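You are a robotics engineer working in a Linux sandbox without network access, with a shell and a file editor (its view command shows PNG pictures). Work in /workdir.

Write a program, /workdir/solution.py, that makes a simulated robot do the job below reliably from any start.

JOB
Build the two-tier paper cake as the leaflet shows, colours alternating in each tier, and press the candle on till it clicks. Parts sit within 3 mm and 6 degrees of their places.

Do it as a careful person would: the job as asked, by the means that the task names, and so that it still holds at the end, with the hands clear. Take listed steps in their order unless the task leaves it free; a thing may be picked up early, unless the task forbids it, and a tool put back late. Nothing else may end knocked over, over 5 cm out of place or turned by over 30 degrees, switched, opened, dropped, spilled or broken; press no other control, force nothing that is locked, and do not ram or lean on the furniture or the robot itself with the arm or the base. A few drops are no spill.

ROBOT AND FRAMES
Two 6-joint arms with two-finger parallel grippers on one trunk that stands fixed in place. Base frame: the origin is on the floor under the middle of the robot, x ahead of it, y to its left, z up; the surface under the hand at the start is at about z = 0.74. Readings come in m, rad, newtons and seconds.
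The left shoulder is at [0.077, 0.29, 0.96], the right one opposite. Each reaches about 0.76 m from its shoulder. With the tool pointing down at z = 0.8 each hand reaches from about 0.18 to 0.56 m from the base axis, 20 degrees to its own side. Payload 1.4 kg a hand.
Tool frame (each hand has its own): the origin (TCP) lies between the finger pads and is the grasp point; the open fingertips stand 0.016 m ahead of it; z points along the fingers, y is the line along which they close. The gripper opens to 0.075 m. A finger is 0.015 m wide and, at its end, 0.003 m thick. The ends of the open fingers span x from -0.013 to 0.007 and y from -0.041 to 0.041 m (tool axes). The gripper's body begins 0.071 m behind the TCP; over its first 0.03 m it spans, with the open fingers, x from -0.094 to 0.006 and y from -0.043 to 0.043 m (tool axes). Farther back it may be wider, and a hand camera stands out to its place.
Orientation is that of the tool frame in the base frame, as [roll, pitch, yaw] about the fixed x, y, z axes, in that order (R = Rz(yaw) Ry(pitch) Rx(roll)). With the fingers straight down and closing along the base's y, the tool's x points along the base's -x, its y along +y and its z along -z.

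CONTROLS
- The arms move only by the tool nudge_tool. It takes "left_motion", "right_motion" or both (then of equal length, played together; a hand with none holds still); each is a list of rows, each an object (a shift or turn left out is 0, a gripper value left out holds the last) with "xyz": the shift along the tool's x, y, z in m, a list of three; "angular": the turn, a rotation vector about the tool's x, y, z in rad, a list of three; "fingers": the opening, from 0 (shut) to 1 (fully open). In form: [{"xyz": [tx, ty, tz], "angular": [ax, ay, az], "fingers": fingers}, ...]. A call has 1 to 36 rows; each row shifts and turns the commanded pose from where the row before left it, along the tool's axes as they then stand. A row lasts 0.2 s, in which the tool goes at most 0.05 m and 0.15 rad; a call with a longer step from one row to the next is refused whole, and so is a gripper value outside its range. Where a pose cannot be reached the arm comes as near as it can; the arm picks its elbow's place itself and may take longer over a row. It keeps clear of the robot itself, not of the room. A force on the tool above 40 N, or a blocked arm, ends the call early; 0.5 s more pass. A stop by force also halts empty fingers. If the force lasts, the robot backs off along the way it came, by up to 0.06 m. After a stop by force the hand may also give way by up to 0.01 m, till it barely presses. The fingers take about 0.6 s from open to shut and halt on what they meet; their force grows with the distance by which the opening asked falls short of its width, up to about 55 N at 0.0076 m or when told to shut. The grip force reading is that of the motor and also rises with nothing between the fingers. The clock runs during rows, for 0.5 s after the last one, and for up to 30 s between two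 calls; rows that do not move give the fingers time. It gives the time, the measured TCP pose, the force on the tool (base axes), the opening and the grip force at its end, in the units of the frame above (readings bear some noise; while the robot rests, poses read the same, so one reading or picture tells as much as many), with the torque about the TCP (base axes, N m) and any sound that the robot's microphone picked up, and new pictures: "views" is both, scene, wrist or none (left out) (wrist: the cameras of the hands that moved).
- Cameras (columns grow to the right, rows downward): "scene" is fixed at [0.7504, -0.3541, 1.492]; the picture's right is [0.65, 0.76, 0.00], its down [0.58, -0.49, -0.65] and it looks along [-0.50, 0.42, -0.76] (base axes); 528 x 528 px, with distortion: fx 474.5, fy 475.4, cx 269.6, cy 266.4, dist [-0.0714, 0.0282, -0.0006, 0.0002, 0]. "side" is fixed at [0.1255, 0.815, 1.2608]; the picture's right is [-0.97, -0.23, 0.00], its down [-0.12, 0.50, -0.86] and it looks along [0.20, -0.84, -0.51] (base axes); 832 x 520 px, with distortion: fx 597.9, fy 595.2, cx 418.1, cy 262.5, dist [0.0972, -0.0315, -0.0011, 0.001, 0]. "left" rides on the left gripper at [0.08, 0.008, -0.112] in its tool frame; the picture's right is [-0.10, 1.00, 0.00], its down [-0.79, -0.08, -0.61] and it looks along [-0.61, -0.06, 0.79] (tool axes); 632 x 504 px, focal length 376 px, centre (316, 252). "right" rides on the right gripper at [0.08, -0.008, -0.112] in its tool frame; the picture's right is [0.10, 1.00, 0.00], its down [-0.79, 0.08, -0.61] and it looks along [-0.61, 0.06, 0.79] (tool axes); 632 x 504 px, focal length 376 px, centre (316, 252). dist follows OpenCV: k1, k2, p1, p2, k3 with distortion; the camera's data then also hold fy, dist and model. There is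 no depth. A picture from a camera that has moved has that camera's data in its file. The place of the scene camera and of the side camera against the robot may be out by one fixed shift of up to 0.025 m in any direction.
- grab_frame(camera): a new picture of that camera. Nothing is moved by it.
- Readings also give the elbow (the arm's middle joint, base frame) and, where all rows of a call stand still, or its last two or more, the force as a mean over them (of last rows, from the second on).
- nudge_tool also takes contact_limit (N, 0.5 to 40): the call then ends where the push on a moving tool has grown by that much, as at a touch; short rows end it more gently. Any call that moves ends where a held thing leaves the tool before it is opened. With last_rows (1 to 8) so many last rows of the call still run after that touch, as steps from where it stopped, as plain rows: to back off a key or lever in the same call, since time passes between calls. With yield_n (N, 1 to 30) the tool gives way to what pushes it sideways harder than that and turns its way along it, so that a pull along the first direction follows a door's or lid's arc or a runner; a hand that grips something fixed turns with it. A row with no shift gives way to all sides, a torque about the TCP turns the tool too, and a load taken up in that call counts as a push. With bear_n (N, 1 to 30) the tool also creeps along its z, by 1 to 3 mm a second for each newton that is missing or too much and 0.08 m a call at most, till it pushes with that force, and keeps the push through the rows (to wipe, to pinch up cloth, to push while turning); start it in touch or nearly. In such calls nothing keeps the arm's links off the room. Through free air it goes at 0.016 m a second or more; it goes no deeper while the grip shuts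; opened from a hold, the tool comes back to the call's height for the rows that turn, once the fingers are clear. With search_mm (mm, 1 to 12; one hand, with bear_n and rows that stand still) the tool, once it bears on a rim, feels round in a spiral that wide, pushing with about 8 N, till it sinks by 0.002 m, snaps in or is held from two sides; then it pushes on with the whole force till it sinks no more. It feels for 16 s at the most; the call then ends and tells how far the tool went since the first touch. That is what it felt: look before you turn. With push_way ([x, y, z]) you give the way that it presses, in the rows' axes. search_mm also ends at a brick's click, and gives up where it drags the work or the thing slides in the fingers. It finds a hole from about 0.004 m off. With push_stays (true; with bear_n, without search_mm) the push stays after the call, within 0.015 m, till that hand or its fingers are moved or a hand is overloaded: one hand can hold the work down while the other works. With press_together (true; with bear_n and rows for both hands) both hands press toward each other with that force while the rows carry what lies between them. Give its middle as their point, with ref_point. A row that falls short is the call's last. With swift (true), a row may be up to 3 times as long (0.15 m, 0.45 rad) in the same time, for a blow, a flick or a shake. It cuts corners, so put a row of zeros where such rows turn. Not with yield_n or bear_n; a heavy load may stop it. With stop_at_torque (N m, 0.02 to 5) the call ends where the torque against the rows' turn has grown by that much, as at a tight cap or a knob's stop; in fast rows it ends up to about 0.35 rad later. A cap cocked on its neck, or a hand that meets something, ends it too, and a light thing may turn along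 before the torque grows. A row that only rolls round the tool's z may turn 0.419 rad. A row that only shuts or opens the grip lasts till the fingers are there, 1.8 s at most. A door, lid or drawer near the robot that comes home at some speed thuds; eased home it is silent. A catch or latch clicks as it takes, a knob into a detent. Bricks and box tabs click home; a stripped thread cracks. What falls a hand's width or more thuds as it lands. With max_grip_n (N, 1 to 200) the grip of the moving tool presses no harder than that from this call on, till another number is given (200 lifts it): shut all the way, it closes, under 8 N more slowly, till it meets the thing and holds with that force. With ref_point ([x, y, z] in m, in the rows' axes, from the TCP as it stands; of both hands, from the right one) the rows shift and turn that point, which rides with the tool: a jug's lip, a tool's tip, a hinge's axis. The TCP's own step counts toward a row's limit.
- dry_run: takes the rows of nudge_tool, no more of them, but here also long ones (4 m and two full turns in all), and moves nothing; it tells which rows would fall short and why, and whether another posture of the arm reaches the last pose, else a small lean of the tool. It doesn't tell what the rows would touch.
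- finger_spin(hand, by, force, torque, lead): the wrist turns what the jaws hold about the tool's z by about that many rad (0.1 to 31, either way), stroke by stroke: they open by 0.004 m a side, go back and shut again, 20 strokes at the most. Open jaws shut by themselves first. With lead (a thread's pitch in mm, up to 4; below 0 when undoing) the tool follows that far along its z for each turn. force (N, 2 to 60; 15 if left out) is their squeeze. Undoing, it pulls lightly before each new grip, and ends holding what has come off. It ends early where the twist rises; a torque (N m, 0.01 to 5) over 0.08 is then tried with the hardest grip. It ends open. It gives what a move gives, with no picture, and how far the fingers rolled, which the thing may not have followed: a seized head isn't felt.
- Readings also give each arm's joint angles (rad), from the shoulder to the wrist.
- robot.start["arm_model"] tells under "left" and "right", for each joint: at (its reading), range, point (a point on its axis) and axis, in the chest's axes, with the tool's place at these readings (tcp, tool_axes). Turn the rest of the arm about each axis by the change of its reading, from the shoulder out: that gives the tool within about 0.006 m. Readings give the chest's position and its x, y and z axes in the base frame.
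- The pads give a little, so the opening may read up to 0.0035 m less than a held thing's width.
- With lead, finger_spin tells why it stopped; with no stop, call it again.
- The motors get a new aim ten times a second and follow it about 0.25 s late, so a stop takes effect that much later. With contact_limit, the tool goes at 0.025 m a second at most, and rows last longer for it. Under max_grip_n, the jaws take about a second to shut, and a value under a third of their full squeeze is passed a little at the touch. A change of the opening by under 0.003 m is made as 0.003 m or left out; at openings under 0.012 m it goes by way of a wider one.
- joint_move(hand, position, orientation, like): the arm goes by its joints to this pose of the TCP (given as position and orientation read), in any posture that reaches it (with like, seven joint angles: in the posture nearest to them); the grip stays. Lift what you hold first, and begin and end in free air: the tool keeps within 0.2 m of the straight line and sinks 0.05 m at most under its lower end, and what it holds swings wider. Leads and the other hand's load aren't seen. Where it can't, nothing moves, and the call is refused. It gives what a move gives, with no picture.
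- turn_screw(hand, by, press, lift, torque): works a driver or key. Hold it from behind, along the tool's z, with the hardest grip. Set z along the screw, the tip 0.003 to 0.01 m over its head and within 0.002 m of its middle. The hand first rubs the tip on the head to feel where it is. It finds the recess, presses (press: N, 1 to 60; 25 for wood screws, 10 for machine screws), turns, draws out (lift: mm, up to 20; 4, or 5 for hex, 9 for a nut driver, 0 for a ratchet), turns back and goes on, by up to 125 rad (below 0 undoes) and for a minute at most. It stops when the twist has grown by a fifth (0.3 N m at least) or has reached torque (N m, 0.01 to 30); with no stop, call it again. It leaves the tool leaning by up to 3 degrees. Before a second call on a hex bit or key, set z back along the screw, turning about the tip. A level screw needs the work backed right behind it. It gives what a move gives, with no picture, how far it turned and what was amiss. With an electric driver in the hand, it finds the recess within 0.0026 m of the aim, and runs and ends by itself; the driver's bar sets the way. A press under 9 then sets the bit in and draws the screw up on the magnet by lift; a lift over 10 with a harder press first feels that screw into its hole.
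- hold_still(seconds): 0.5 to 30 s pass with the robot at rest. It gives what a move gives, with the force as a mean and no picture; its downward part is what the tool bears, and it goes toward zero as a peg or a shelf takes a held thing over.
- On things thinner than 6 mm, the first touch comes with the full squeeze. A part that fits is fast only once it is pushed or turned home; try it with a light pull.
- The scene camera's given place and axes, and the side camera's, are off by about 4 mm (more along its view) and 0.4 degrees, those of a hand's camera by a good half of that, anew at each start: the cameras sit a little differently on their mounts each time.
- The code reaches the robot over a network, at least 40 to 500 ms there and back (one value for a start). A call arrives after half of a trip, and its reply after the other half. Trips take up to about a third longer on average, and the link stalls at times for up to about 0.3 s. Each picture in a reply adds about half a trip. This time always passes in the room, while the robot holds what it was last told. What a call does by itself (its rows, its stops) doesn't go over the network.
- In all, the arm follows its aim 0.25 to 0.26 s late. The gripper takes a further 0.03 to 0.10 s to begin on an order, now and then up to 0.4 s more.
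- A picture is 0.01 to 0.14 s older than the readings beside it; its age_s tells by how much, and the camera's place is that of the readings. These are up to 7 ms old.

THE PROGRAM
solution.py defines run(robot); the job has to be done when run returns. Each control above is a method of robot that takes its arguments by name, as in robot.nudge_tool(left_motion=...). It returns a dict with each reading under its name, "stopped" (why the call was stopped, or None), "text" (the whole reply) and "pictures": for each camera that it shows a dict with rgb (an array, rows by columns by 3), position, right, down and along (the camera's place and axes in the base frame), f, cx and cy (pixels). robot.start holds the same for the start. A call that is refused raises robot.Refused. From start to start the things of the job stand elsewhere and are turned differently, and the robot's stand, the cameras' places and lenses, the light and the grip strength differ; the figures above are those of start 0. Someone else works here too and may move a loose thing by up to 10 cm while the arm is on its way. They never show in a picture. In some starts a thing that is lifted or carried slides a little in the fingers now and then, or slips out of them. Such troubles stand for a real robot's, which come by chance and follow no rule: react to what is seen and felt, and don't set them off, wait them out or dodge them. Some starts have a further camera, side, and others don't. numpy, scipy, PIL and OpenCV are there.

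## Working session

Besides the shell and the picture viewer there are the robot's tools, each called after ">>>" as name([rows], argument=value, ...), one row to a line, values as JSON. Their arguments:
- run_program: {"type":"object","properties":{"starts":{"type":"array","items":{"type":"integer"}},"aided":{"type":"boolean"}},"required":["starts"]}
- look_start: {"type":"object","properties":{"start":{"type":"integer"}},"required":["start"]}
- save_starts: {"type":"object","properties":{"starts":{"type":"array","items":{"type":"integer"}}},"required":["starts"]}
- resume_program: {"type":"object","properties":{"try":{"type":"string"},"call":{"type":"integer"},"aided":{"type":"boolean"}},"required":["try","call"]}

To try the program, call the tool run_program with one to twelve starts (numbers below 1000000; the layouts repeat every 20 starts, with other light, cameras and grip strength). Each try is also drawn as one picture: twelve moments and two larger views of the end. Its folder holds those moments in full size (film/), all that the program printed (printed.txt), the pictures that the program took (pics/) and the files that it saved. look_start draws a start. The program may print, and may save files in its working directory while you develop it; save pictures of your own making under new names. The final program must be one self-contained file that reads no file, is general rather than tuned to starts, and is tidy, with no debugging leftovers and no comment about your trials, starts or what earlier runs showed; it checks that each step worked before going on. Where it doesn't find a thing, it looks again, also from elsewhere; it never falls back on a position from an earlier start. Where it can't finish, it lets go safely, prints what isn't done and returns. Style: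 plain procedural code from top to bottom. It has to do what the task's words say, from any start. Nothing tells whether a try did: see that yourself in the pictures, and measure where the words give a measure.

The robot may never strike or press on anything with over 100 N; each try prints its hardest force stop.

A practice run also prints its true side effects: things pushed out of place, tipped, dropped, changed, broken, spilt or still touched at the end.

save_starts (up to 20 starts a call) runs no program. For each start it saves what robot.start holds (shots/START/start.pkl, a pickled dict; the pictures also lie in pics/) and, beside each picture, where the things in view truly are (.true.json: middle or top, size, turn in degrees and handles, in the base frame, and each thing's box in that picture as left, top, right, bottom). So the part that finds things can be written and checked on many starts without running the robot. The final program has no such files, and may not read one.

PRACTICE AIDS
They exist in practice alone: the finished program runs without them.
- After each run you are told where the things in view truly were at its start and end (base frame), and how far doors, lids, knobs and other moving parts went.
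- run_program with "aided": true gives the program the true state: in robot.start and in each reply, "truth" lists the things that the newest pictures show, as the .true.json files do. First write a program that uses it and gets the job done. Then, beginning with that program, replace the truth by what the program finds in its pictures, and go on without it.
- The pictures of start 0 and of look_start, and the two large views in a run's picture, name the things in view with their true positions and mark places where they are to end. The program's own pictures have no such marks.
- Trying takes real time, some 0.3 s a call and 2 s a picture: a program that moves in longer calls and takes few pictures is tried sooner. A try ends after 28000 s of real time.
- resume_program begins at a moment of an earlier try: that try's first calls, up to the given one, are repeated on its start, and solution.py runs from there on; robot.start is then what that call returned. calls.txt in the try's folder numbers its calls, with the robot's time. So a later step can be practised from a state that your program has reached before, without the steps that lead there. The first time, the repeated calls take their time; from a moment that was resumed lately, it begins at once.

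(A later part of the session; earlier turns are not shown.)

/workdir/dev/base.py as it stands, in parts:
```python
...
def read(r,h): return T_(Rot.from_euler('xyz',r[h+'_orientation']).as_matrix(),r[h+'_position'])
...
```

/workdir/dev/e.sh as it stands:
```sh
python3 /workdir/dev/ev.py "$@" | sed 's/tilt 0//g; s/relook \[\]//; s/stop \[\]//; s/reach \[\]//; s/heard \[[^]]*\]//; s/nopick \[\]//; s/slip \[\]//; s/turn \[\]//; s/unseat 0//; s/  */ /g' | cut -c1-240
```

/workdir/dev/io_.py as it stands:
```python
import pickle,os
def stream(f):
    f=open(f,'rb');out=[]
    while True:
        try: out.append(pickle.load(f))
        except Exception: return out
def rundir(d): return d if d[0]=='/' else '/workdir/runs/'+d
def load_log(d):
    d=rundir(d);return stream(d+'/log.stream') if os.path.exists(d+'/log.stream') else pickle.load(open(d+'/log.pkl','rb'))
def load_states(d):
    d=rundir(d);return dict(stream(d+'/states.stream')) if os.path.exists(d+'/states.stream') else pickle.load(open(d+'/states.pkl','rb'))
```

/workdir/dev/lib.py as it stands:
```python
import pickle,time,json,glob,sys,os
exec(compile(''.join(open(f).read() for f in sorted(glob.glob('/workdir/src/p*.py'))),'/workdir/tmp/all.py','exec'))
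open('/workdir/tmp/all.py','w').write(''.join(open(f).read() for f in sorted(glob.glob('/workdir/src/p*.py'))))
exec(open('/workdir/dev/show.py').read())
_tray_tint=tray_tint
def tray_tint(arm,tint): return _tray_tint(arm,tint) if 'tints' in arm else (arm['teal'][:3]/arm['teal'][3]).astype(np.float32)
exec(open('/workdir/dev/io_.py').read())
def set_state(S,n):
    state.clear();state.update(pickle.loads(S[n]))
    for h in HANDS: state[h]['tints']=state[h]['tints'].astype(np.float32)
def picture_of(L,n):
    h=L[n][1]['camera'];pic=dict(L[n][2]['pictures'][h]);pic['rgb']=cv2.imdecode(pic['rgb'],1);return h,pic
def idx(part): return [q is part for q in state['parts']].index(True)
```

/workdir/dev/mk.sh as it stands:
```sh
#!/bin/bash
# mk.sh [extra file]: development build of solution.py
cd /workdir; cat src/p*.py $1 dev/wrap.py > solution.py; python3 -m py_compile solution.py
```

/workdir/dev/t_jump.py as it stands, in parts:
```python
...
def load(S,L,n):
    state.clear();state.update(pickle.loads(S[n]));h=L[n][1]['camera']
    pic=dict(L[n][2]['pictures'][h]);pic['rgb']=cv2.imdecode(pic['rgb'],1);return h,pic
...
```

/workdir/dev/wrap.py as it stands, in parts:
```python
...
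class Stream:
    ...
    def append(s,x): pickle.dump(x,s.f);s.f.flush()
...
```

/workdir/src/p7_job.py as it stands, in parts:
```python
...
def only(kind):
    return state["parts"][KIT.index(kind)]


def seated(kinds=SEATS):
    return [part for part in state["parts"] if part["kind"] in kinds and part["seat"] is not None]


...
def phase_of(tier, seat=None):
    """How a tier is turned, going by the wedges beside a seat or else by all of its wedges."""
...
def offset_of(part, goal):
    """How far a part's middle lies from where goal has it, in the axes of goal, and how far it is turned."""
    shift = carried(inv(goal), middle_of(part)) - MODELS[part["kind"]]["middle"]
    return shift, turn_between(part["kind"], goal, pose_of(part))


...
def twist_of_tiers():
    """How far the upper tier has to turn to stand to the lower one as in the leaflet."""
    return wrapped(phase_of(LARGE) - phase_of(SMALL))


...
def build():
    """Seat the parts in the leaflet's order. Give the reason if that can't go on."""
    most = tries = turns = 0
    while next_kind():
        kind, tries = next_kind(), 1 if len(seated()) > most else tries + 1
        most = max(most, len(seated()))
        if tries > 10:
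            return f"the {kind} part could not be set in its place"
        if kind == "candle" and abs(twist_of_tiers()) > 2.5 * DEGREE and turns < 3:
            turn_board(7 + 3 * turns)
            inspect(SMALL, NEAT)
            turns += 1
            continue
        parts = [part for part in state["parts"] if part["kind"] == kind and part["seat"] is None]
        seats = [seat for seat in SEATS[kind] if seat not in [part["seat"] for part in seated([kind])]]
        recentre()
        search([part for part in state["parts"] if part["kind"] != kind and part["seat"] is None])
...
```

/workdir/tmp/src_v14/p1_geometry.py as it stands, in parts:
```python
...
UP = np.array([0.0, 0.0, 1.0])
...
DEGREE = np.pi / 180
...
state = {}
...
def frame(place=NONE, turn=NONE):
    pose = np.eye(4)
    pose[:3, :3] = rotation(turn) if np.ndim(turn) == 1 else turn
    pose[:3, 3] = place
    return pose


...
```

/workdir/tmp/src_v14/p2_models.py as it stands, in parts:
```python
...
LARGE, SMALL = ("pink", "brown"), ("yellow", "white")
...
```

>>> run_program(starts=[500,501,502,503,504,505,506,507,508,509,510,511], aided=true)

```text
start 500: the program ran to its end; ended at 1150 s after 612 calls; force stops 0; side effects: none; picture: runs/053_start500/film.png
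truly, at the start (base frame, m): gold cake drum middle [0.27, 0.071, 0.804], turned 4.0 degrees; large pink cake wedge middle [0.211, 0.233, 0.772], turned 1.0 degrees; large brown cake wedge middle [0.212, 0.313, 0.772], turned -179.0 degrees; large pink cake wedge middle [0.307, 0.315, 0.772], turned 1.0 degrees; large brown cake wedge middle [0.207, 0.393, 0.772], turned 1.0 degrees; large pink cake wedge middle [0.309, 0.396, 0.772], turned -179.0 degrees; large brown cake wedge middle [0.312, 0.236, 0.772], turned -179.0 degrees; large pink cake wedge middle [0.407, 0.238, 0.772], turned 1.0 degrees; large brown cake wedge middle [0.408, 0.318, 0.772], turned -179.0 degrees; small tier board middle [0.389, -0.231, 0.778], turned -89.0 degrees; small yellow cake wedge middle [0.215, -0.107, 0.768], turned 10.0 degrees; small white cake wedge middle [0.217, -0.186, 0.768], turned -6.0 degrees; small yellow cake wedge middle [0.285, -0.105, 0.768], turned -10.0 degrees; small white cake wedge middle [0.219, -0.267, 0.768], turned 7.0 degrees; small yellow cake wedge middle [0.289, -0.266, 0.768], turned 13.0 degrees; small white cake wedge middle [0.287, -0.185, 0.768], turned -3.0 degrees
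truly, at the end (base frame, m): gold cake drum middle [0.27, 0.071, 0.804], turned 4.0 degrees; large pink cake wedge middle [0.269, 0.12, 0.784], turned 92.0 degrees; large brown cake wedge middle [0.235, 0.105, 0.784], turned 137.0 degrees; large pink cake wedge middle [0.273, 0.021, 0.784], turned -88.0 degrees; large brown cake wedge middle [0.304, 0.107, 0.784], turned 47.0 degrees; large pink cake wedge middle [0.22, 0.069, 0.784], turned -178.0 degrees; large brown cake wedge middle [0.237, 0.035, 0.784], turned -133.0 degrees; large pink cake wedge middle [0.32, 0.074, 0.784], turned 2.0 degrees; large brown cake wedge middle [0.308, 0.038, 0.784], turned -42.0 degrees; small tier board middle [0.27, 0.07, 0.823], turned 62.0 degrees; small yellow cake wedge middle [0.295, 0.089, 0.824], turned 34.0 degrees; small white cake wedge middle [0.243, 0.053, 0.824], turned -146.0 degrees; small yellow cake wedge middle [0.241, 0.083, 0.824], turned 154.0 degrees; small white cake wedge middle [0.298, 0.057, 0.824], turned -25.0 degrees; small yellow cake wedge middle [0.272, 0.039, 0.824], turned -87.0 degrees; small white cake wedge middle [0.268, 0.102, 0.824], turned 94.0 degrees
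The cake is built and the candle has clicked home.
calls 612 cpu 108 MB 216

start 501: the program ran to its end; ended at 1073 s after 583 calls; force stops 0; side effects: none; picture: runs/053_start501/film.png
truly, at the start (base frame, m): gold cake drum middle [0.437, 0.167, 0.804], turned -114.0 degrees; large pink cake wedge middle [0.33, 0.342, 0.772], turned -2.0 degrees; large brown cake wedge middle [0.336, 0.421, 0.772], turned 178.0 degrees; large pink cake wedge middle [0.43, 0.419, 0.772], turned -2.0 degrees; large brown cake wedge middle [0.335, 0.502, 0.772], turned -2.0 degrees; large pink cake wedge middle [0.436, 0.498, 0.772], turned 178.0 degrees; large brown cake wedge middle [0.431, 0.339, 0.772], turned 178.0 degrees; large pink cake wedge middle [0.526, 0.336, 0.772], turned -2.0 degrees; large brown cake wedge middle [0.531, 0.416, 0.772], turned 178.0 degrees; small tier board middle [0.502, -0.158, 0.778], turned -49.0 degrees; small yellow cake wedge middle [0.317, 0.001, 0.768], turned 7.0 degrees; small white cake wedge middle [0.314, -0.078, 0.768], turned -9.0 degrees; small yellow cake wedge middle [0.387, 0.0, 0.768], turned -13.0 degrees; small white cake wedge middle [0.312, -0.158, 0.768], turned 4.0 degrees; small yellow cake wedge middle [0.382, -0.161, 0.768], turned 10.0 degrees; small white cake wedge middle [0.37, -0.308, 0.763], turned 79.0 degrees
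truly, at the end (base frame, m): gold cake drum middle [0.437, 0.167, 0.804], turned -114.0 degrees; large pink cake wedge middle [0.436, 0.118, 0.784], turned -91.0 degrees; large brown cake wedge middle [0.473, 0.202, 0.784], turned 44.0 degrees; large pink cake wedge middle [0.487, 0.166, 0.784], turned -1.0 degrees; large brown cake wedge middle [0.471, 0.131, 0.784], turned -46.0 degrees; large pink cake wedge middle [0.388, 0.168, 0.784], turned 179.0 degrees; large brown cake wedge middle [0.403, 0.203, 0.784], turned 134.0 degrees; large pink cake wedge middle [0.438, 0.216, 0.784], turned 89.0 degrees; large brown cake wedge middle [0.402, 0.132, 0.784], turned -136.0 degrees; small tier board middle [0.438, 0.168, 0.823], turned 54.0 degrees; small yellow cake wedge middle [0.439, 0.136, 0.824], turned -90.0 degrees; small white cake wedge middle [0.439, 0.198, 0.824], turned 88.0 degrees; small yellow cake wedge middle [0.465, 0.183, 0.824], turned 28.0 degrees; small white cake wedge middle [0.465, 0.152, 0.824], turned -32.0 degrees; small yellow cake wedge middle [0.411, 0.184, 0.824], turned 150.0 degrees; small white cake wedge middle [0.41, 0.152, 0.824], turned -150.0 degrees
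The cake is built and the candle has clicked home.
calls 583 cpu 95 MB 211

start 502: the program ran to its end; ended at 1752 s after 807 calls; force stops 0; side effects: none; picture: runs/053_start502/film.png
truly, at the start (base frame, m): gold cake drum middle [0.493, 0.075, 0.804], turned -92.0 degrees; large pink cake wedge middle [0.379, 0.247, 0.772], turned -2.0 degrees; large brown cake wedge middle [0.385, 0.327, 0.772], turned 178.0 degrees; large pink cake wedge middle [0.479, 0.323, 0.772], turned -2.0 degrees; large brown cake wedge middle [0.384, 0.407, 0.772], turned -2.0 degrees; large pink cake wedge middle [0.485, 0.403, 0.772], turned 178.0 degrees; large brown cake wedge middle [0.48, 0.243, 0.772], turned 178.0 degrees; large pink cake wedge middle [0.575, 0.24, 0.772], turned -2.0 degrees; large brown cake wedge middle [0.581, 0.32, 0.772], turned 178.0 degrees; small tier board middle [0.557, -0.248, 0.778], turned -78.0 degrees; small yellow cake wedge middle [0.364, -0.093, 0.768], turned 7.0 degrees; small white cake wedge middle [0.362, -0.173, 0.768], turned -9.0 degrees; small yellow cake wedge middle [0.434, -0.095, 0.768], turned -13.0 degrees; small white cake wedge middle [0.359, -0.253, 0.768], turned 4.0 degrees; small yellow cake wedge middle [0.429, -0.256, 0.768], turned 10.0 degrees; small white cake wedge middle [0.432, -0.175, 0.768], turned -6.0 degrees
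truly, at the end (base frame, m): gold cake drum middle [0.493, 0.075, 0.804], turned -92.0 degrees; large pink cake wedge middle [0.494, 0.125, 0.784], turned 89.0 degrees; large brown cake wedge middle [0.528, 0.11, 0.784], turned 44.0 degrees; large pink cake wedge middle [0.444, 0.076, 0.784], turned 179.0 degrees; large brown cake wedge middle [0.529, 0.04, 0.784], turned -46.0 degrees; large pink cake wedge middle [0.494, 0.026, 0.784], turned -90.0 degrees; large brown cake wedge middle [0.457, 0.111, 0.784], turned 135.0 degrees; large pink cake wedge middle [0.543, 0.076, 0.784], turned -2.0 degrees; large brown cake wedge middle [0.457, 0.041, 0.784], turned -136.0 degrees; small tier board middle [0.493, 0.074, 0.823], turned -1.0 degrees; small yellow cake wedge middle [0.465, 0.09, 0.824], turned 150.0 degrees; small white cake wedge middle [0.492, 0.106, 0.824], turned 90.0 degrees; small yellow cake wedge middle [0.521, 0.091, 0.824], turned 30.0 degrees; small white cake wedge middle [0.466, 0.059, 0.824], turned -150.0 degrees; small yellow cake wedge middle [0.492, 0.043, 0.824], turned -89.0 degrees; small white cake wedge middle [0.519, 0.058, 0.824], turned -31.0 degrees
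the brown part slipped out of the fingers
The cake is built and the candle has clicked home.
calls 807 cpu 105 MB 214

start 503: the program ran to its end; ended at 1064 s after 520 calls; force stops 0; side effects: none; picture: runs/053_start503/film.png
truly, at the start (base frame, m): gold cake drum middle [0.384, 0.113, 0.804], turned -88.0 degrees; large pink cake wedge middle [0.258, 0.276, 0.772], turned 2.0 degrees; large brown cake wedge middle [0.258, 0.356, 0.772], turned -178.0 degrees; large pink cake wedge middle [0.353, 0.36, 0.772], turned 2.0 degrees; large brown cake wedge middle [0.252, 0.436, 0.772], turned 2.0 degrees; large pink cake wedge middle [0.353, 0.44, 0.772], turned -178.0 degrees; large brown cake wedge middle [0.359, 0.28, 0.772], turned -178.0 degrees; large pink cake wedge middle [0.454, 0.283, 0.772], turned 2.0 degrees; large brown cake wedge middle [0.454, 0.363, 0.772], turned -178.0 degrees; small tier board middle [0.443, -0.185, 0.778], turned -88.0 degrees; small yellow cake wedge middle [0.268, -0.064, 0.768], turned 11.0 degrees; small white cake wedge middle [0.271, -0.144, 0.768], turned -5.0 degrees; small yellow cake wedge middle [0.338, -0.061, 0.768], turned -9.0 degrees; small white cake wedge middle [0.274, -0.224, 0.768], turned 8.0 degrees; small yellow cake wedge middle [0.344, -0.222, 0.768], turned 14.0 degrees; small white cake wedge middle [0.34, -0.141, 0.768], turned -2.0 degrees
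truly, at the end (base frame, m): gold cake drum middle [0.384, 0.112, 0.804], turned -88.0 degrees; large pink cake wedge middle [0.381, 0.162, 0.784], turned 92.0 degrees; large brown cake wedge middle [0.347, 0.146, 0.784], turned 137.0 degrees; large pink cake wedge middle [0.433, 0.115, 0.784], turned 2.0 degrees; large brown cake wedge middle [0.417, 0.149, 0.784], turned 48.0 degrees; large pink cake wedge middle [0.334, 0.112, 0.784], turned -178.0 degrees; large brown cake wedge middle [0.42, 0.079, 0.784], turned -43.0 degrees; large pink cake wedge middle [0.386, 0.064, 0.784], turned -88.0 degrees; large brown cake wedge middle [0.349, 0.077, 0.784], turned -134.0 degrees; small tier board middle [0.384, 0.112, 0.823], turned -43.0 degrees; small yellow cake wedge middle [0.355, 0.127, 0.824], turned 152.0 degrees; small white cake wedge middle [0.412, 0.097, 0.824], turned -28.0 degrees; small yellow cake wedge middle [0.41, 0.129, 0.824], turned 32.0 degrees; small white cake wedge middle [0.357, 0.094, 0.824], turned -148.0 degrees; small yellow cake wedge middle [0.384, 0.081, 0.824], turned -88.0 degrees; small white cake wedge middle [0.382, 0.143, 0.824], turned 92.0 degrees
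The cake is built and the candle has clicked home.
calls 520 cpu 79 MB 217

start 504: the program ran to its end; ended at 1034 s after 596 calls; force stops 0; side effects: none; picture: runs/053_start504/film.png
truly, at the start (base frame, m): gold cake drum middle [0.338, 0.089, 0.804], turned -94.0 degrees; large pink cake wedge middle [0.23, 0.264, 0.772], turned -4.0 degrees; large brown cake wedge middle [0.238, 0.344, 0.772], turned 176.0 degrees; large pink cake wedge middle [0.333, 0.338, 0.772], turned -4.0 degrees; large brown cake wedge middle [0.24, 0.424, 0.772], turned -4.0 degrees; large pink cake wedge middle [0.341, 0.418, 0.772], turned 176.0 degrees; large brown cake wedge middle [0.331, 0.258, 0.772], turned 176.0 degrees; large pink cake wedge middle [0.425, 0.252, 0.772], turned -4.0 degrees; large brown cake wedge middle [0.434, 0.331, 0.772], turned 176.0 degrees; small tier board middle [0.387, -0.228, 0.778], turned -74.0 degrees; small yellow cake wedge middle [0.205, -0.075, 0.768], turned 5.0 degrees; small white cake wedge middle [0.199, -0.154, 0.768], turned -11.0 degrees; small yellow cake wedge middle [0.275, -0.079, 0.768], turned -15.0 degrees; small white cake wedge middle [0.194, -0.235, 0.768], turned 2.0 degrees; small yellow cake wedge middle [0.264, -0.239, 0.768], turned 8.0 degrees; small white cake wedge middle [0.269, -0.159, 0.768], turned -8.0 degrees
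truly, at the end (base frame, m): gold cake drum middle [0.338, 0.089, 0.804], turned -94.0 degrees; large pink cake wedge middle [0.341, 0.138, 0.784], turned 87.0 degrees; large brown cake wedge middle [0.305, 0.126, 0.784], turned 132.0 degrees; large pink cake wedge middle [0.335, 0.04, 0.784], turned -94.0 degrees; large brown cake wedge middle [0.374, 0.122, 0.784], turned 41.0 degrees; large pink cake wedge middle [0.289, 0.092, 0.784], turned 177.0 degrees; large brown cake wedge middle [0.301, 0.055, 0.784], turned -139.0 degrees; large pink cake wedge middle [0.388, 0.088, 0.784], turned -4.0 degrees; large brown cake wedge middle [0.372, 0.053, 0.784], turned -49.0 degrees; small tier board middle [0.338, 0.09, 0.823], turned 76.0 degrees; small yellow cake wedge middle [0.337, 0.058, 0.824], turned -93.0 degrees; small white cake wedge middle [0.31, 0.076, 0.824], turned -152.0 degrees; small yellow cake wedge middle [0.366, 0.105, 0.824], turned 28.0 degrees; small white cake wedge middle [0.365, 0.073, 0.824], turned -31.0 degrees; small yellow cake wedge middle [0.311, 0.107, 0.824], turned 147.0 degrees; small white cake wedge middle [0.339, 0.121, 0.824], turned 88.0 degrees
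The cake is built and the candle has clicked home.
calls 596 cpu 93 MB 212

start 505: the program ran to its end; ended at 1274 s after 678 calls; force stops 0; side effects: none; picture: runs/053_start505/film.png
truly, at the start (base frame, m): gold cake drum middle [0.383, 0.175, 0.804], turned -17.0 degrees; large pink cake wedge middle [0.298, 0.342, 0.772], turned 2.0 degrees; large brown cake wedge middle [0.298, 0.422, 0.772], turned -178.0 degrees; large pink cake wedge middle [0.393, 0.426, 0.772], turned 2.0 degrees; large brown cake wedge middle [0.291, 0.502, 0.772], turned 2.0 degrees; large pink cake wedge middle [0.393, 0.506, 0.772], turned -178.0 degrees; large brown cake wedge middle [0.399, 0.346, 0.772], turned -178.0 degrees; large pink cake wedge middle [0.494, 0.35, 0.772], turned 2.0 degrees; large brown cake wedge middle [0.494, 0.43, 0.772], turned -178.0 degrees; small tier board middle [0.5, -0.133, 0.778], turned -11.0 degrees; small yellow cake wedge middle [0.309, 0.002, 0.768], turned 11.0 degrees; small white cake wedge middle [0.312, -0.077, 0.768], turned -5.0 degrees; small yellow cake wedge middle [0.379, 0.006, 0.768], turned -9.0 degrees; small white cake wedge middle [0.315, -0.158, 0.768], turned 8.0 degrees; small yellow cake wedge middle [0.385, -0.155, 0.768], turned 14.0 degrees; small white cake wedge middle [0.382, -0.075, 0.768], turned -2.0 degrees
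truly, at the end (base frame, m): gold cake drum middle [0.383, 0.175, 0.804], turned -17.0 degrees; large pink cake wedge middle [0.384, 0.126, 0.784], turned -88.0 degrees; large brown cake wedge middle [0.419, 0.141, 0.784], turned -44.0 degrees; large pink cake wedge middle [0.432, 0.176, 0.784], turned 1.0 degrees; large brown cake wedge middle [0.417, 0.21, 0.784], turned 46.0 degrees; large pink cake wedge middle [0.383, 0.225, 0.784], turned 91.0 degrees; large brown cake wedge middle [0.348, 0.21, 0.784], turned 136.0 degrees; large pink cake wedge middle [0.334, 0.174, 0.784], turned -179.0 degrees; large brown cake wedge middle [0.349, 0.139, 0.784], turned -134.0 degrees; small tier board middle [0.383, 0.176, 0.823], turned 49.0 degrees; small yellow cake wedge middle [0.386, 0.144, 0.824], turned -87.0 degrees; small white cake wedge middle [0.411, 0.161, 0.824], turned -27.0 degrees; small yellow cake wedge middle [0.41, 0.192, 0.824], turned 32.0 degrees; small white cake wedge middle [0.382, 0.208, 0.824], turned 92.0 degrees; small yellow cake wedge middle [0.355, 0.191, 0.824], turned 153.0 degrees; small white cake wedge middle [0.357, 0.16, 0.824], turned -147.0 degrees
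the pink part slipped out of the fingers
the pink part slipped out of the fingers
the brown part slipped out of the fingers
The cake is built and the candle has clicked home.
calls 678 cpu 125 MB 293

start 506: the program ran to its end; ended at 1196 s after 571 calls; force stops 0; side effects: none; picture: runs/053_start506/film.png
truly, at the start (base frame, m): gold cake drum middle [0.441, 0.109, 0.804], turned -107.0 degrees; large pink cake wedge middle [0.373, 0.281, 0.772], turned -1.0 degrees; large brown cake wedge middle [0.377, 0.361, 0.772], turned 179.0 degrees; large pink cake wedge middle [0.472, 0.361, 0.772], turned -1.0 degrees; large brown cake wedge middle [0.375, 0.441, 0.772], turned -1.0 degrees; large pink cake wedge middle [0.476, 0.441, 0.772], turned 179.0 degrees; large brown cake wedge middle [0.475, 0.281, 0.772], turned 179.0 degrees; large pink cake wedge middle [0.569, 0.28, 0.772], turned -1.0 degrees; large brown cake wedge middle [0.573, 0.36, 0.772], turned 179.0 degrees; small tier board middle [0.537, -0.188, 0.778], turned -91.0 degrees; small yellow cake wedge middle [0.367, -0.059, 0.768], turned 8.0 degrees; small white cake wedge middle [0.366, -0.138, 0.768], turned -8.0 degrees; small yellow cake wedge middle [0.437, -0.059, 0.768], turned -12.0 degrees; small white cake wedge middle [0.365, -0.219, 0.768], turned 5.0 degrees; small yellow cake wedge middle [0.435, -0.254, 0.768], turned -80.0 degrees; small white cake wedge middle [0.436, -0.139, 0.768], turned -5.0 degrees
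truly, at the end (base frame, m): gold cake drum middle [0.441, 0.109, 0.804], turned -107.0 degrees; large pink cake wedge middle [0.44, 0.059, 0.784], turned -89.0 degrees; large brown cake wedge middle [0.476, 0.074, 0.784], turned -44.0 degrees; large pink cake wedge middle [0.491, 0.109, 0.784], turned 1.0 degrees; large brown cake wedge middle [0.406, 0.074, 0.784], turned -134.0 degrees; large pink cake wedge middle [0.441, 0.158, 0.784], turned 91.0 degrees; large brown cake wedge middle [0.406, 0.145, 0.784], turned 135.0 degrees; large pink cake wedge middle [0.392, 0.109, 0.784], turned -179.0 degrees; large brown cake wedge middle [0.475, 0.144, 0.784], turned 46.0 degrees; small tier board middle [0.441, 0.109, 0.823], turned -59.0 degrees; small yellow cake wedge middle [0.468, 0.125, 0.824], turned 30.0 degrees; small white cake wedge middle [0.44, 0.14, 0.824], turned 90.0 degrees; small yellow cake wedge middle [0.413, 0.124, 0.824], turned 150.0 degrees; small white cake wedge middle [0.413, 0.092, 0.824], turned -150.0 degrees; small yellow cake wedge middle [0.44, 0.077, 0.824], turned -90.0 degrees; small white cake wedge middle [0.469, 0.093, 0.824], turned -30.0 degrees
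The cake is built and the candle has clicked home.
calls 571 cpu 81 MB 217

start 507: the program ran to its end; ended at 1239 s after 538 calls; force stops 0; side effects: none; picture: runs/053_start507/film.png
truly, at the start (base frame, m): gold cake drum middle [0.44, 0.098, 0.804], turned 179.0 degrees; large pink cake wedge middle [0.323, 0.292, 0.772], turned 0.0 degrees; large brown cake wedge middle [0.326, 0.372, 0.772], turned 180.0 degrees; large pink cake wedge middle [0.421, 0.371, 0.772], turned 0.0 degrees; large brown cake wedge middle [0.324, 0.452, 0.772], turned 0.0 degrees; large pink cake wedge middle [0.425, 0.451, 0.772], turned 180.0 degrees; large brown cake wedge middle [0.424, 0.291, 0.772], turned 180.0 degrees; large pink cake wedge middle [0.519, 0.291, 0.772], turned 0.0 degrees; large brown cake wedge middle [0.522, 0.371, 0.772], turned 180.0 degrees; small tier board middle [0.487, -0.177, 0.778], turned -90.0 degrees; small yellow cake wedge middle [0.317, -0.048, 0.768], turned 9.0 degrees; small white cake wedge middle [0.317, -0.128, 0.768], turned -7.0 degrees; small yellow cake wedge middle [0.387, -0.048, 0.768], turned -11.0 degrees; small white cake wedge middle [0.316, -0.208, 0.768], turned 6.0 degrees; small yellow cake wedge middle [0.386, -0.209, 0.768], turned 12.0 degrees; small white cake wedge middle [0.387, -0.128, 0.768], turned -4.0 degrees
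truly, at the end (base frame, m): gold cake drum middle [0.44, 0.098, 0.804], turned 179.0 degrees; large pink cake wedge middle [0.439, 0.049, 0.784], turned -90.0 degrees; large brown cake wedge middle [0.474, 0.063, 0.784], turned -45.0 degrees; large pink cake wedge middle [0.489, 0.098, 0.784], turned 1.0 degrees; large brown cake wedge middle [0.405, 0.063, 0.784], turned -135.0 degrees; large pink cake wedge middle [0.391, 0.098, 0.784], turned -179.0 degrees; large brown cake wedge middle [0.404, 0.133, 0.784], turned 136.0 degrees; large pink cake wedge middle [0.439, 0.147, 0.784], turned 90.0 degrees; large brown cake wedge middle [0.475, 0.133, 0.784], turned 46.0 degrees; small tier board middle [0.44, 0.099, 0.823], turned -61.0 degrees; small yellow cake wedge middle [0.412, 0.115, 0.824], turned 150.0 degrees; small white cake wedge middle [0.44, 0.13, 0.824], turned 89.0 degrees; small yellow cake wedge middle [0.468, 0.116, 0.824], turned 30.0 degrees; small white cake wedge middle [0.414, 0.083, 0.824], turned -149.0 degrees; small yellow cake wedge middle [0.44, 0.067, 0.824], turned -89.0 degrees; small white cake wedge middle [0.468, 0.084, 0.824], turned -30.0 degrees
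The cake is built and the candle has clicked home.
calls 538 cpu 79 MB 214

start 508: the program ran to its end; ended at 990 s after 584 calls; force stops 0; side effects: none; picture: runs/053_start508/film.png
truly, at the start (base frame, m): gold cake drum middle [0.31, 0.137, 0.804], turned -173.0 degrees; large pink cake wedge middle [0.226, 0.301, 0.772], turned -1.0 degrees; large brown cake wedge middle [0.231, 0.381, 0.772], turned 179.0 degrees; large pink cake wedge middle [0.326, 0.379, 0.772], turned -1.0 degrees; large brown cake wedge middle [0.23, 0.461, 0.772], turned -1.0 degrees; large pink cake wedge middle [0.331, 0.459, 0.772], turned 179.0 degrees; large brown cake wedge middle [0.327, 0.299, 0.772], turned 179.0 degrees; large pink cake wedge middle [0.422, 0.297, 0.772], turned -1.0 degrees; large brown cake wedge middle [0.427, 0.377, 0.772], turned 179.0 degrees; small tier board middle [0.409, -0.174, 0.778], turned -85.0 degrees; small yellow cake wedge middle [0.216, -0.039, 0.768], turned 8.0 degrees; small white cake wedge middle [0.214, -0.118, 0.768], turned -8.0 degrees; small yellow cake wedge middle [0.286, -0.039, 0.768], turned -12.0 degrees; small white cake wedge middle [0.212, -0.199, 0.768], turned 5.0 degrees; small yellow cake wedge middle [0.296, -0.221, 0.768], turned 47.0 degrees; small white cake wedge middle [0.284, -0.12, 0.768], turned -5.0 degrees
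truly, at the end (base frame, m): gold cake drum middle [0.31, 0.137, 0.804], turned -173.0 degrees; large pink cake wedge middle [0.31, 0.186, 0.784], turned 90.0 degrees; large brown cake wedge middle [0.276, 0.172, 0.784], turned 135.0 degrees; large pink cake wedge middle [0.309, 0.088, 0.784], turned -91.0 degrees; large brown cake wedge middle [0.345, 0.171, 0.784], turned 45.0 degrees; large pink cake wedge middle [0.261, 0.137, 0.784], turned -180.0 degrees; large brown cake wedge middle [0.275, 0.102, 0.784], turned -136.0 degrees; large pink cake wedge middle [0.359, 0.136, 0.784], turned -1.0 degrees; large brown cake wedge middle [0.344, 0.101, 0.784], turned -46.0 degrees; small tier board middle [0.31, 0.136, 0.823], turned 67.0 degrees; small yellow cake wedge middle [0.282, 0.152, 0.824], turned 149.0 degrees; small white cake wedge middle [0.309, 0.167, 0.824], turned 89.0 degrees; small yellow cake wedge middle [0.337, 0.151, 0.824], turned 29.0 degrees; small white cake wedge middle [0.283, 0.121, 0.824], turned -151.0 degrees; small yellow cake wedge middle [0.31, 0.104, 0.824], turned -91.0 degrees; small white cake wedge middle [0.336, 0.12, 0.824], turned -31.0 degrees
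The cake is built and the candle has clicked home.
calls 584 cpu 92 MB 206

start 509: the program ran to its end; ended at 1333 s after 696 calls; force stops 0; side effects: none; picture: runs/053_start509/film.png
truly, at the start (base frame, m): gold cake drum middle [0.438, -0.029, 0.804], turned -88.0 degrees; large pink cake wedge middle [0.313, 0.135, 0.772], turned 2.0 degrees; large brown cake wedge middle [0.314, 0.215, 0.772], turned -178.0 degrees; large pink cake wedge middle [0.408, 0.218, 0.772], turned 2.0 degrees; large brown cake wedge middle [0.308, 0.295, 0.772], turned 2.0 degrees; large pink cake wedge middle [0.409, 0.298, 0.772], turned -178.0 degrees; large brown cake wedge middle [0.414, 0.138, 0.772], turned -178.0 degrees; large pink cake wedge middle [0.509, 0.142, 0.772], turned 2.0 degrees; large brown cake wedge middle [0.51, 0.222, 0.772], turned -178.0 degrees; small tier board middle [0.496, -0.327, 0.778], turned -88.0 degrees; small yellow cake wedge middle [0.321, -0.205, 0.768], turned 11.0 degrees; small white cake wedge middle [0.324, -0.285, 0.768], turned -5.0 degrees; small yellow cake wedge middle [0.391, -0.202, 0.768], turned -9.0 degrees; small white cake wedge middle [0.327, -0.365, 0.768], turned 8.0 degrees; small yellow cake wedge middle [0.397, -0.363, 0.768], turned 14.0 degrees; small white cake wedge middle [0.394, -0.282, 0.768], turned -2.0 degrees
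truly, at the end (base frame, m): gold cake drum middle [0.438, -0.029, 0.804], turned -88.0 degrees; large pink cake wedge middle [0.438, -0.078, 0.784], turned -89.0 degrees; large brown cake wedge middle [0.474, 0.006, 0.784], turned 46.0 degrees; large pink cake wedge middle [0.438, 0.021, 0.784], turned 91.0 degrees; large brown cake wedge middle [0.475, -0.064, 0.784], turned -44.0 degrees; large pink cake wedge middle [0.388, -0.03, 0.784], turned -179.0 degrees; large brown cake wedge middle [0.403, -0.063, 0.784], turned -133.0 degrees; large pink cake wedge middle [0.488, -0.028, 0.784], turned 2.0 degrees; large brown cake wedge middle [0.401, 0.005, 0.784], turned 136.0 degrees; small tier board middle [0.438, -0.029, 0.823], turned 123.0 degrees; small yellow cake wedge middle [0.409, -0.015, 0.824], turned 152.0 degrees; small white cake wedge middle [0.437, 0.002, 0.824], turned 93.0 degrees; small yellow cake wedge middle [0.438, -0.061, 0.824], turned -87.0 degrees; small white cake wedge middle [0.411, -0.047, 0.824], turned -148.0 degrees; small yellow cake wedge middle [0.464, -0.013, 0.824], turned 32.0 degrees; small white cake wedge middle [0.465, -0.045, 0.824], turned -27.0 degrees
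The cake is built and the candle has clicked home.
calls 696 cpu 102 MB 203

start 510: the program ran to its end; ended at 1165 s after 673 calls; force stops 0; side effects: none; picture: runs/053_start510/film.png
truly, at the start (base frame, m): gold cake drum middle [0.385, 0.097, 0.804], turned -90.0 degrees; large pink cake wedge middle [0.266, 0.265, 0.772], turned 0.0 degrees; large brown cake wedge middle [0.269, 0.345, 0.772], turned 180.0 degrees; large pink cake wedge middle [0.364, 0.345, 0.772], turned 0.0 degrees; large brown cake wedge middle [0.266, 0.425, 0.772], turned 0.0 degrees; large pink cake wedge middle [0.367, 0.425, 0.772], turned 180.0 degrees; large brown cake wedge middle [0.367, 0.265, 0.772], turned 180.0 degrees; large pink cake wedge middle [0.462, 0.264, 0.772], turned 0.0 degrees; large brown cake wedge middle [0.465, 0.344, 0.772], turned 180.0 degrees; small tier board middle [0.431, -0.204, 0.778], turned -90.0 degrees; small yellow cake wedge middle [0.261, -0.075, 0.768], turned 9.0 degrees; small white cake wedge middle [0.261, -0.155, 0.768], turned -7.0 degrees; small yellow cake wedge middle [0.331, -0.075, 0.768], turned -11.0 degrees; small white cake wedge middle [0.26, -0.235, 0.768], turned 6.0 degrees; small yellow cake wedge middle [0.331, -0.236, 0.768], turned 12.0 degrees; small white cake wedge middle [0.331, -0.155, 0.768], turned -4.0 degrees
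truly, at the end (base frame, m): gold cake drum middle [0.317, 0.083, 0.804], turned -89.0 degrees; large pink cake wedge middle [0.366, 0.084, 0.784], turned 1.0 degrees; large brown cake wedge middle [0.352, 0.048, 0.784], turned -45.0 degrees; large pink cake wedge middle [0.268, 0.083, 0.784], turned -179.0 degrees; large brown cake wedge middle [0.352, 0.118, 0.784], turned 46.0 degrees; large pink cake wedge middle [0.317, 0.132, 0.784], turned 91.0 degrees; large brown cake wedge middle [0.281, 0.118, 0.784], turned 136.0 degrees; large pink cake wedge middle [0.317, 0.033, 0.784], turned -90.0 degrees; large brown cake wedge middle [0.283, 0.047, 0.784], turned -135.0 degrees; small tier board middle [0.317, 0.084, 0.823], turned 62.0 degrees; small yellow cake wedge middle [0.345, 0.101, 0.824], turned 33.0 degrees; small white cake wedge middle [0.317, 0.116, 0.824], turned 92.0 degrees; small yellow cake wedge middle [0.319, 0.052, 0.824], turned -87.0 degrees; small white cake wedge middle [0.345, 0.07, 0.824], turned -27.0 degrees; small yellow cake wedge middle [0.29, 0.099, 0.824], turned 152.0 degrees; small white cake wedge middle [0.292, 0.066, 0.824], turned -147.0 degrees
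The cake is built and the candle has clicked home.
calls 673 cpu 93 MB 217

start 511: the program ran to its end; ended at 1193 s after 624 calls; force stops 0; side effects: none; picture: runs/053_start511/film.png
truly, at the start (base frame, m): gold cake drum middle [0.326, 0.06, 0.804], turned -88.0 degrees; large pink cake wedge middle [0.2, 0.223, 0.772], turned 2.0 degrees; large brown cake wedge middle [0.2, 0.303, 0.772], turned -178.0 degrees; large pink cake wedge middle [0.294, 0.307, 0.772], turned 2.0 degrees; large brown cake wedge middle [0.193, 0.382, 0.772], turned 2.0 degrees; large pink cake wedge middle [0.294, 0.387, 0.772], turned -178.0 degrees; large brown cake wedge middle [0.301, 0.227, 0.772], turned -178.0 degrees; large pink cake wedge middle [0.396, 0.231, 0.772], turned 2.0 degrees; large brown cake wedge middle [0.396, 0.311, 0.772], turned -178.0 degrees; small tier board middle [0.387, -0.238, 0.778], turned -88.0 degrees; small yellow cake wedge middle [0.211, -0.118, 0.768], turned 11.0 degrees; small white cake wedge middle [0.214, -0.197, 0.768], turned -5.0 degrees; small yellow cake wedge middle [0.281, -0.114, 0.768], turned -9.0 degrees; small white cake wedge middle [0.217, -0.277, 0.768], turned 8.0 degrees; small yellow cake wedge middle [0.287, -0.275, 0.768], turned 14.0 degrees; small white cake wedge middle [0.284, -0.194, 0.768], turned -2.0 degrees
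truly, at the end (base frame, m): gold cake drum middle [0.326, 0.06, 0.804], turned -88.0 degrees; large pink cake wedge middle [0.324, 0.109, 0.784], turned 92.0 degrees; large brown cake wedge middle [0.362, 0.026, 0.784], turned -43.0 degrees; large pink cake wedge middle [0.327, 0.01, 0.784], turned -88.0 degrees; large brown cake wedge middle [0.359, 0.096, 0.784], turned 47.0 degrees; large pink cake wedge middle [0.277, 0.059, 0.784], turned -178.0 degrees; large brown cake wedge middle [0.291, 0.093, 0.784], turned 137.0 degrees; large pink cake wedge middle [0.375, 0.061, 0.784], turned 2.0 degrees; large brown cake wedge middle [0.292, 0.023, 0.784], turned -133.0 degrees; small tier board middle [0.326, 0.06, 0.823], turned -146.0 degrees; small yellow cake wedge middle [0.325, 0.027, 0.824], turned -88.0 degrees; small white cake wedge middle [0.299, 0.043, 0.824], turned -148.0 degrees; small yellow cake wedge middle [0.352, 0.077, 0.824], turned 32.0 degrees; small white cake wedge middle [0.352, 0.045, 0.824], turned -28.0 degrees; small yellow cake wedge middle [0.297, 0.074, 0.824], turned 153.0 degrees; small white cake wedge middle [0.323, 0.091, 0.824], turned 93.0 degrees
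The cake is built and the candle has clicked home.
calls 624 cpu 112 MB 217
```

```bash
cd /workdir; bash dev/e.sh 053; grep -h "diff\|STRAIN" runs/053*/trace.txt | awk '{printf "%s ",($3=="SIGHT")?$NF:$4"/"$5"/"$6";"}'
```

```text
053_start500 large 8/8 max 1.6mm 0.6deg small 6/6 max 1.6mm 1.6deg phase 2.2 | plans 18 relay 1 insp 5 trim 0 nopick ['371'] est 1.5/1.6 [] OK
053_start501 large 8/8 max 0.9mm 0.1deg small 6/6 max 2.3mm 1.6deg phase 0.7 | plans 17 relay 1 insp 6 trim 0 turn ['-4.6', '-0.5'] est 1.2/1.9 [] OK
053_start502 large 8/8 max 1.4mm 1.9deg small 6/6 max 1.8mm 1.1deg phase -0.0 | plans 18 relay 1 insp 6 trim 4 turn ['3.4', '0.1'] relook ['488'] slip ['318'] est 1.6/1.7 [] OK
053_start503 large 8/8 max 2.0mm 1.2deg small 6/6 max 1.5mm 0.5deg phase 0.3 | plans 16 relay 0 insp 5 trim 0 est 1.4/1.3 [] OK
053_start504 large 8/8 max 1.4mm 1.3deg small 6/6 max 1.8mm 1.2deg phase 0.5 | plans 16 relay 0 insp 5 trim 0 est 1.5/1.5 [] OK
053_start505 large 8/8 max 1.0mm 1.0deg small 6/6 max 2.1mm 0.8deg phase 1.2 | plans 23 relay 3 insp 5 trim 0 nopick ['193'] slip ['99', '209', '338'] est 1.7/1.2 [] OK
053_start506 large 8/8 max 1.1mm 1.1deg small 6/6 max 1.4mm 0.7deg phase 0.8 | plans 16 relay 0 insp 5 trim 0 est 1.5/1.1 [] OK
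053_start507 large 8/8 max 1.1mm 1.0deg small 6/6 max 1.9mm 1.8deg phase 0.8 | plans 16 relay 0 insp 5 trim 1 est 1.4/1.6 [] OK
053_start508 large 8/8 max 0.8mm 0.7deg small 6/6 max 2.0mm 0.8deg phase 0.5 | plans 17 relay 0 insp 5 trim 0 nopick ['107'] est 1.1/1.3 [] OK
053_start509 large 8/8 max 1.8mm 1.4deg small 6/6 max 1.5mm 1.2deg phase 1.2 | plans 17 relay 1 insp 5 trim 2 est 1.7/0.9 [] OK
053_start510 large 8/8 max 1.0mm 0.5deg small 6/6 max 1.9mm 0.5deg phase 2.1 | plans 17 relay 0 insp 5 trim 2 nopick ['619'] est 1.4/1.2 [] OK
053_start511 large 8/8 max 1.4mm 0.2deg small 6/6 max 2.6mm 0.8deg phase 0.5 | plans 18 relay 2 insp 5 trim 0 est 1.5/0.9 [] OK
0.6 False/3.6/4.6; 2.7 False/3.7/3.9; 4.9 False/2.9/3.1; 0.5 False/6.9/4.5; 1.0 False/4.5/4.3; 2.5 False/3.5/4.2; 1.4 False/5.3/4.4; 2.0 False/2.6/5.2; 0.1 False/4.1/4.5; 0.7 False/4.9/3.5; 1.5 1.6 False/3.9/6.7; 1.1 False/2.7/3.7; 
```

```bash
cd /workdir; grep -n "SIGHT\|STRAIN" runs/053_start510/trace.txt | cut -c1-110; cat > dev/t_strict.py <<'E'
exec(open('/workdir/dev/lib.py').read())
def it(f):
    f=open(f,'rb')
    while True:
        try: yield pickle.load(f)
        except Exception: return
R=[]
for d in sorted(sum([glob.glob('/workdir/runs/%s*/states.stream'%a) for a in sys.argv[1:]],[])):
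    for k,s in it(d): pass
    state.clear();state.update(pickle.loads(s))
    if len(seated())<16: continue
    c=only('drum')['pose'][:3,3];ph=phase_of(LARGE)
    def err(tier,ph,c):
        o=[]
        for p in seated(tier):
            g=frame(np.r_[c[:2],p['pose'][2,3]],(ph+p['seat']*DEGREE)*UP)@frame((0.9 if tier==LARGE else -0.2,0,0));o.append(offset_of(p,g)[0][:2])
        return np.array(o)
    b=only('board')['pose'][:3,3]
    R.append([norm(err(LARGE,ph,c),axis=1).max(),norm(err(SMALL,phase_of(SMALL),b),axis=1).max(),norm(err(SMALL,phase_of(SMALL),c),axis=1).max(),norm(err(SMALL,ph,c),axis=1).max(),norm((b-c)[:2]),abs(twist_of_tiers())/DEGREE,err(LARGE,ph,c)[:,0].mean(),err(SMALL,ph,c)[:,0].mean()])
R=np.array(R);np.set_printoptions(precision=2,suppress=True,linewidth=200)
print(len(R),'large | small/board | small/drum | small/drum+phase | board off | twist | mean radial L, S');print('mean',R.mean(0));print('p90 ',np.percentile(R,90,axis=0));print('max ',R.max(0))
E
OMP_NUM_THREADS=1 python3 dev/t_strict.py 047 048 050 051 053
```

```text
7:   9   15.6 SIGHT right 0.4 [317.77  96.68 763.16] None
10:  12   19.8 SIGHT right -0.4 [316.62  98.55 762.79] None
14:  17   33.0 SIGHT left 0.4 None None
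17:  19   36.7 SIGHT left -0.4 [322.79  64.19 757.25] None
21:  24   49.2 SIGHT right 0.4 [318.47  96.83 761.9 ] diff 1.5
24:  26   52.1 SIGHT right 0.4 [316.43  99.27 763.43] None
27:  29   56.0 SIGHT right -0.4 [316.73 100.31 762.52] None
31:  35   69.8 SIGHT left 0.4 [319.33  60.08 759.12] None
34:  38   73.1 SIGHT left -0.4 [319.72  57.46 758.68] None
38:  43   83.8 SIGHT right 0.4 [315.88  99.35 761.97] diff 1.6
56:  69  140.3 STRAIN False 3.9 6.7
52 large | small/board | small/drum | small/drum+phase | board off | twist | mean radial L, S
mean [ 1.25  1.23  1.52  1.76  0.55  0.89 -0.23 -0.26]
p90  [ 1.51  1.57  1.88  2.32  0.79  1.95 -0.05  0.  ]
max  [1.72 1.63 2.14 3.03 0.99 2.35 0.28 0.17]
```

```bash
cd /workdir; python3 - <<'E'
import glob,numpy as np
exec(open('/workdir/dev/io_.py').read())
L=load_log('/workdir/runs/053_start510');last=None
for i,(n,_,r) in enumerate(L):
    for t in r.get('truth') or []:
        if 'drum' in t['name']:
            c=np.array(t['centre'])
            if last is None or np.linalg.norm(c-last)>0.003: print(i,n,r.get('time_s'),c)
            last=c
E
sed -n 1,60p src/p2*.py
```

```text
0 start 0.0 [0.385 0.097 0.804]
8 nudge_tool 15.6 [0.318 0.083 0.804]
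# ---------------------------------------------------------------- models of the parts

# log(R/G), log(B/G) and log(G) against the tray's teal, then the spread of each
COLOURS = {
    "any": (0.00, 0.00, 0.00, 9.0, 9.0, 9.0),
    "paint": (0.00, 0.00, 0.00, 9.0, 9.0, 9.0),
    "teal": (0.00, 0.00, -0.10, 0.06, 0.06, 0.6),
    "gold": (0.45, -0.77, -0.35, 0.10, 0.14, 0.8),
    "paper": (0.23, -0.05, 0.05, 0.09, 0.11, 0.6),
    "tube": (0.23, -0.08, -0.30, 0.10, 0.14, 0.7),
    "wood": (0.40, -0.35, -0.40, 0.13, 0.18, 0.8),
    "blue": (-0.25, 0.37, -0.65, 0.16, 0.11, 0.8),
    "wax": (-0.03, 0.22, -0.45, 0.22, 0.13, 0.8),
    "flame": (0.70, -1.10, -0.45, 0.14, 0.30, 0.8),
    "finger": (0.22, -0.05, -1.60, 0.16, 0.16, 0.6),
    "pink": (0.61, 0.13, -0.25, 0.12, 0.07, 0.7),
    "pink rose": (1.30, 0.28, -1.60, 0.30, 0.16, 0.8),
    "brown": (0.55, -0.20, -0.95, 0.09, 0.08, 0.6),
    "brown rose": (0.30, -0.18, -0.40, 0.10, 0.09, 0.7),
    "yellow": (0.37, -0.90, -0.05, 0.08, 0.16, 0.65),
    "yellow rose": (0.85, -0.69, -0.90, 0.18, 0.20, 0.7),
    "white": (0.24, -0.03, 0.05, 0.07, 0.06, 0.6),
    "white rose": (0.76, 0.20, -0.90, 0.18, 0.10, 0.7),
}
COLOUR_TABLE = np.array(list(COLOURS.values()), np.float32)
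COLOUR = {name: index for index, name in enumerate(COLOURS)}


def line(a, b, count, inward, facing, colour):
    """Outline samples: point, tangent, way into the coloured face, face normal, colour."""
    a, b = np.array(a, float), np.array(b, float)
    return [np.r_[a + (i + 0.5) / count * (b - a), (b - a) / norm(b - a), inward, facing, COLOUR[colour]]
            for i in range(count)]


def spokes(count, half=np.pi):
    angles = ((np.arange(count) + 0.5) / count * 2 - 1) * half
    return np.c_[np.cos(angles), np.sin(angles), np.zeros(count)]


def circle(radius, z, count, inward, facing, colour, x=0.0, half=np.pi):
    """As line; inward is (radial, upward) and facing is radial."""
    return [np.r_[radius * out + (x, 0, z), skew(UP) @ out, inward[0] * out + inward[1] * UP,
                  facing * out, COLOUR[colour]] for out in spokes(count, half)]


def patch(radii, z, count, colour, x=0.0, half=np.pi, sign=1):
    """Samples of a level face: point and colour; a negative colour must be absent there."""
    return [np.r_[radius * out + (x, 0, z), sign * COLOUR[colour]]
            for radius in radii for out in spokes(count, half)]


def prism(corners, low, high):
    """A convex solid as planes: outward normal and offset."""
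    corners = np.array(corners, float)[:, :2]
    sides = np.roll(corners, -1, 0) - corners
    normals = np.c_[sides[:, 1], -sides[:, 0]] / norm(sides, axis=1)[:, None]
    walls = np.c_[normals, np.zeros(len(corners)), (normals * corners).sum(1)]
    return np.vstack([walls, (0, 0, 1, high), (0, 0, -1, -low)])
```

```bash
cd /workdir; sed -i 's/abs(twist_of_tiers()) > 2.5 \* DEGREE/abs(twist_of_tiers()) > 1.5 * DEGREE/' src/p7*.py; grep -n "twist_of_tiers()) >" src/p7*.py; bash dev/mk.sh; rm -rf runs/053*/pics; df -h . | tail -1
```

```text
626:        if kind == "candle" and abs(twist_of_tiers()) > 1.5 * DEGREE and turns < 3:
/dev/vda        252G   59G   23G  73% /
```

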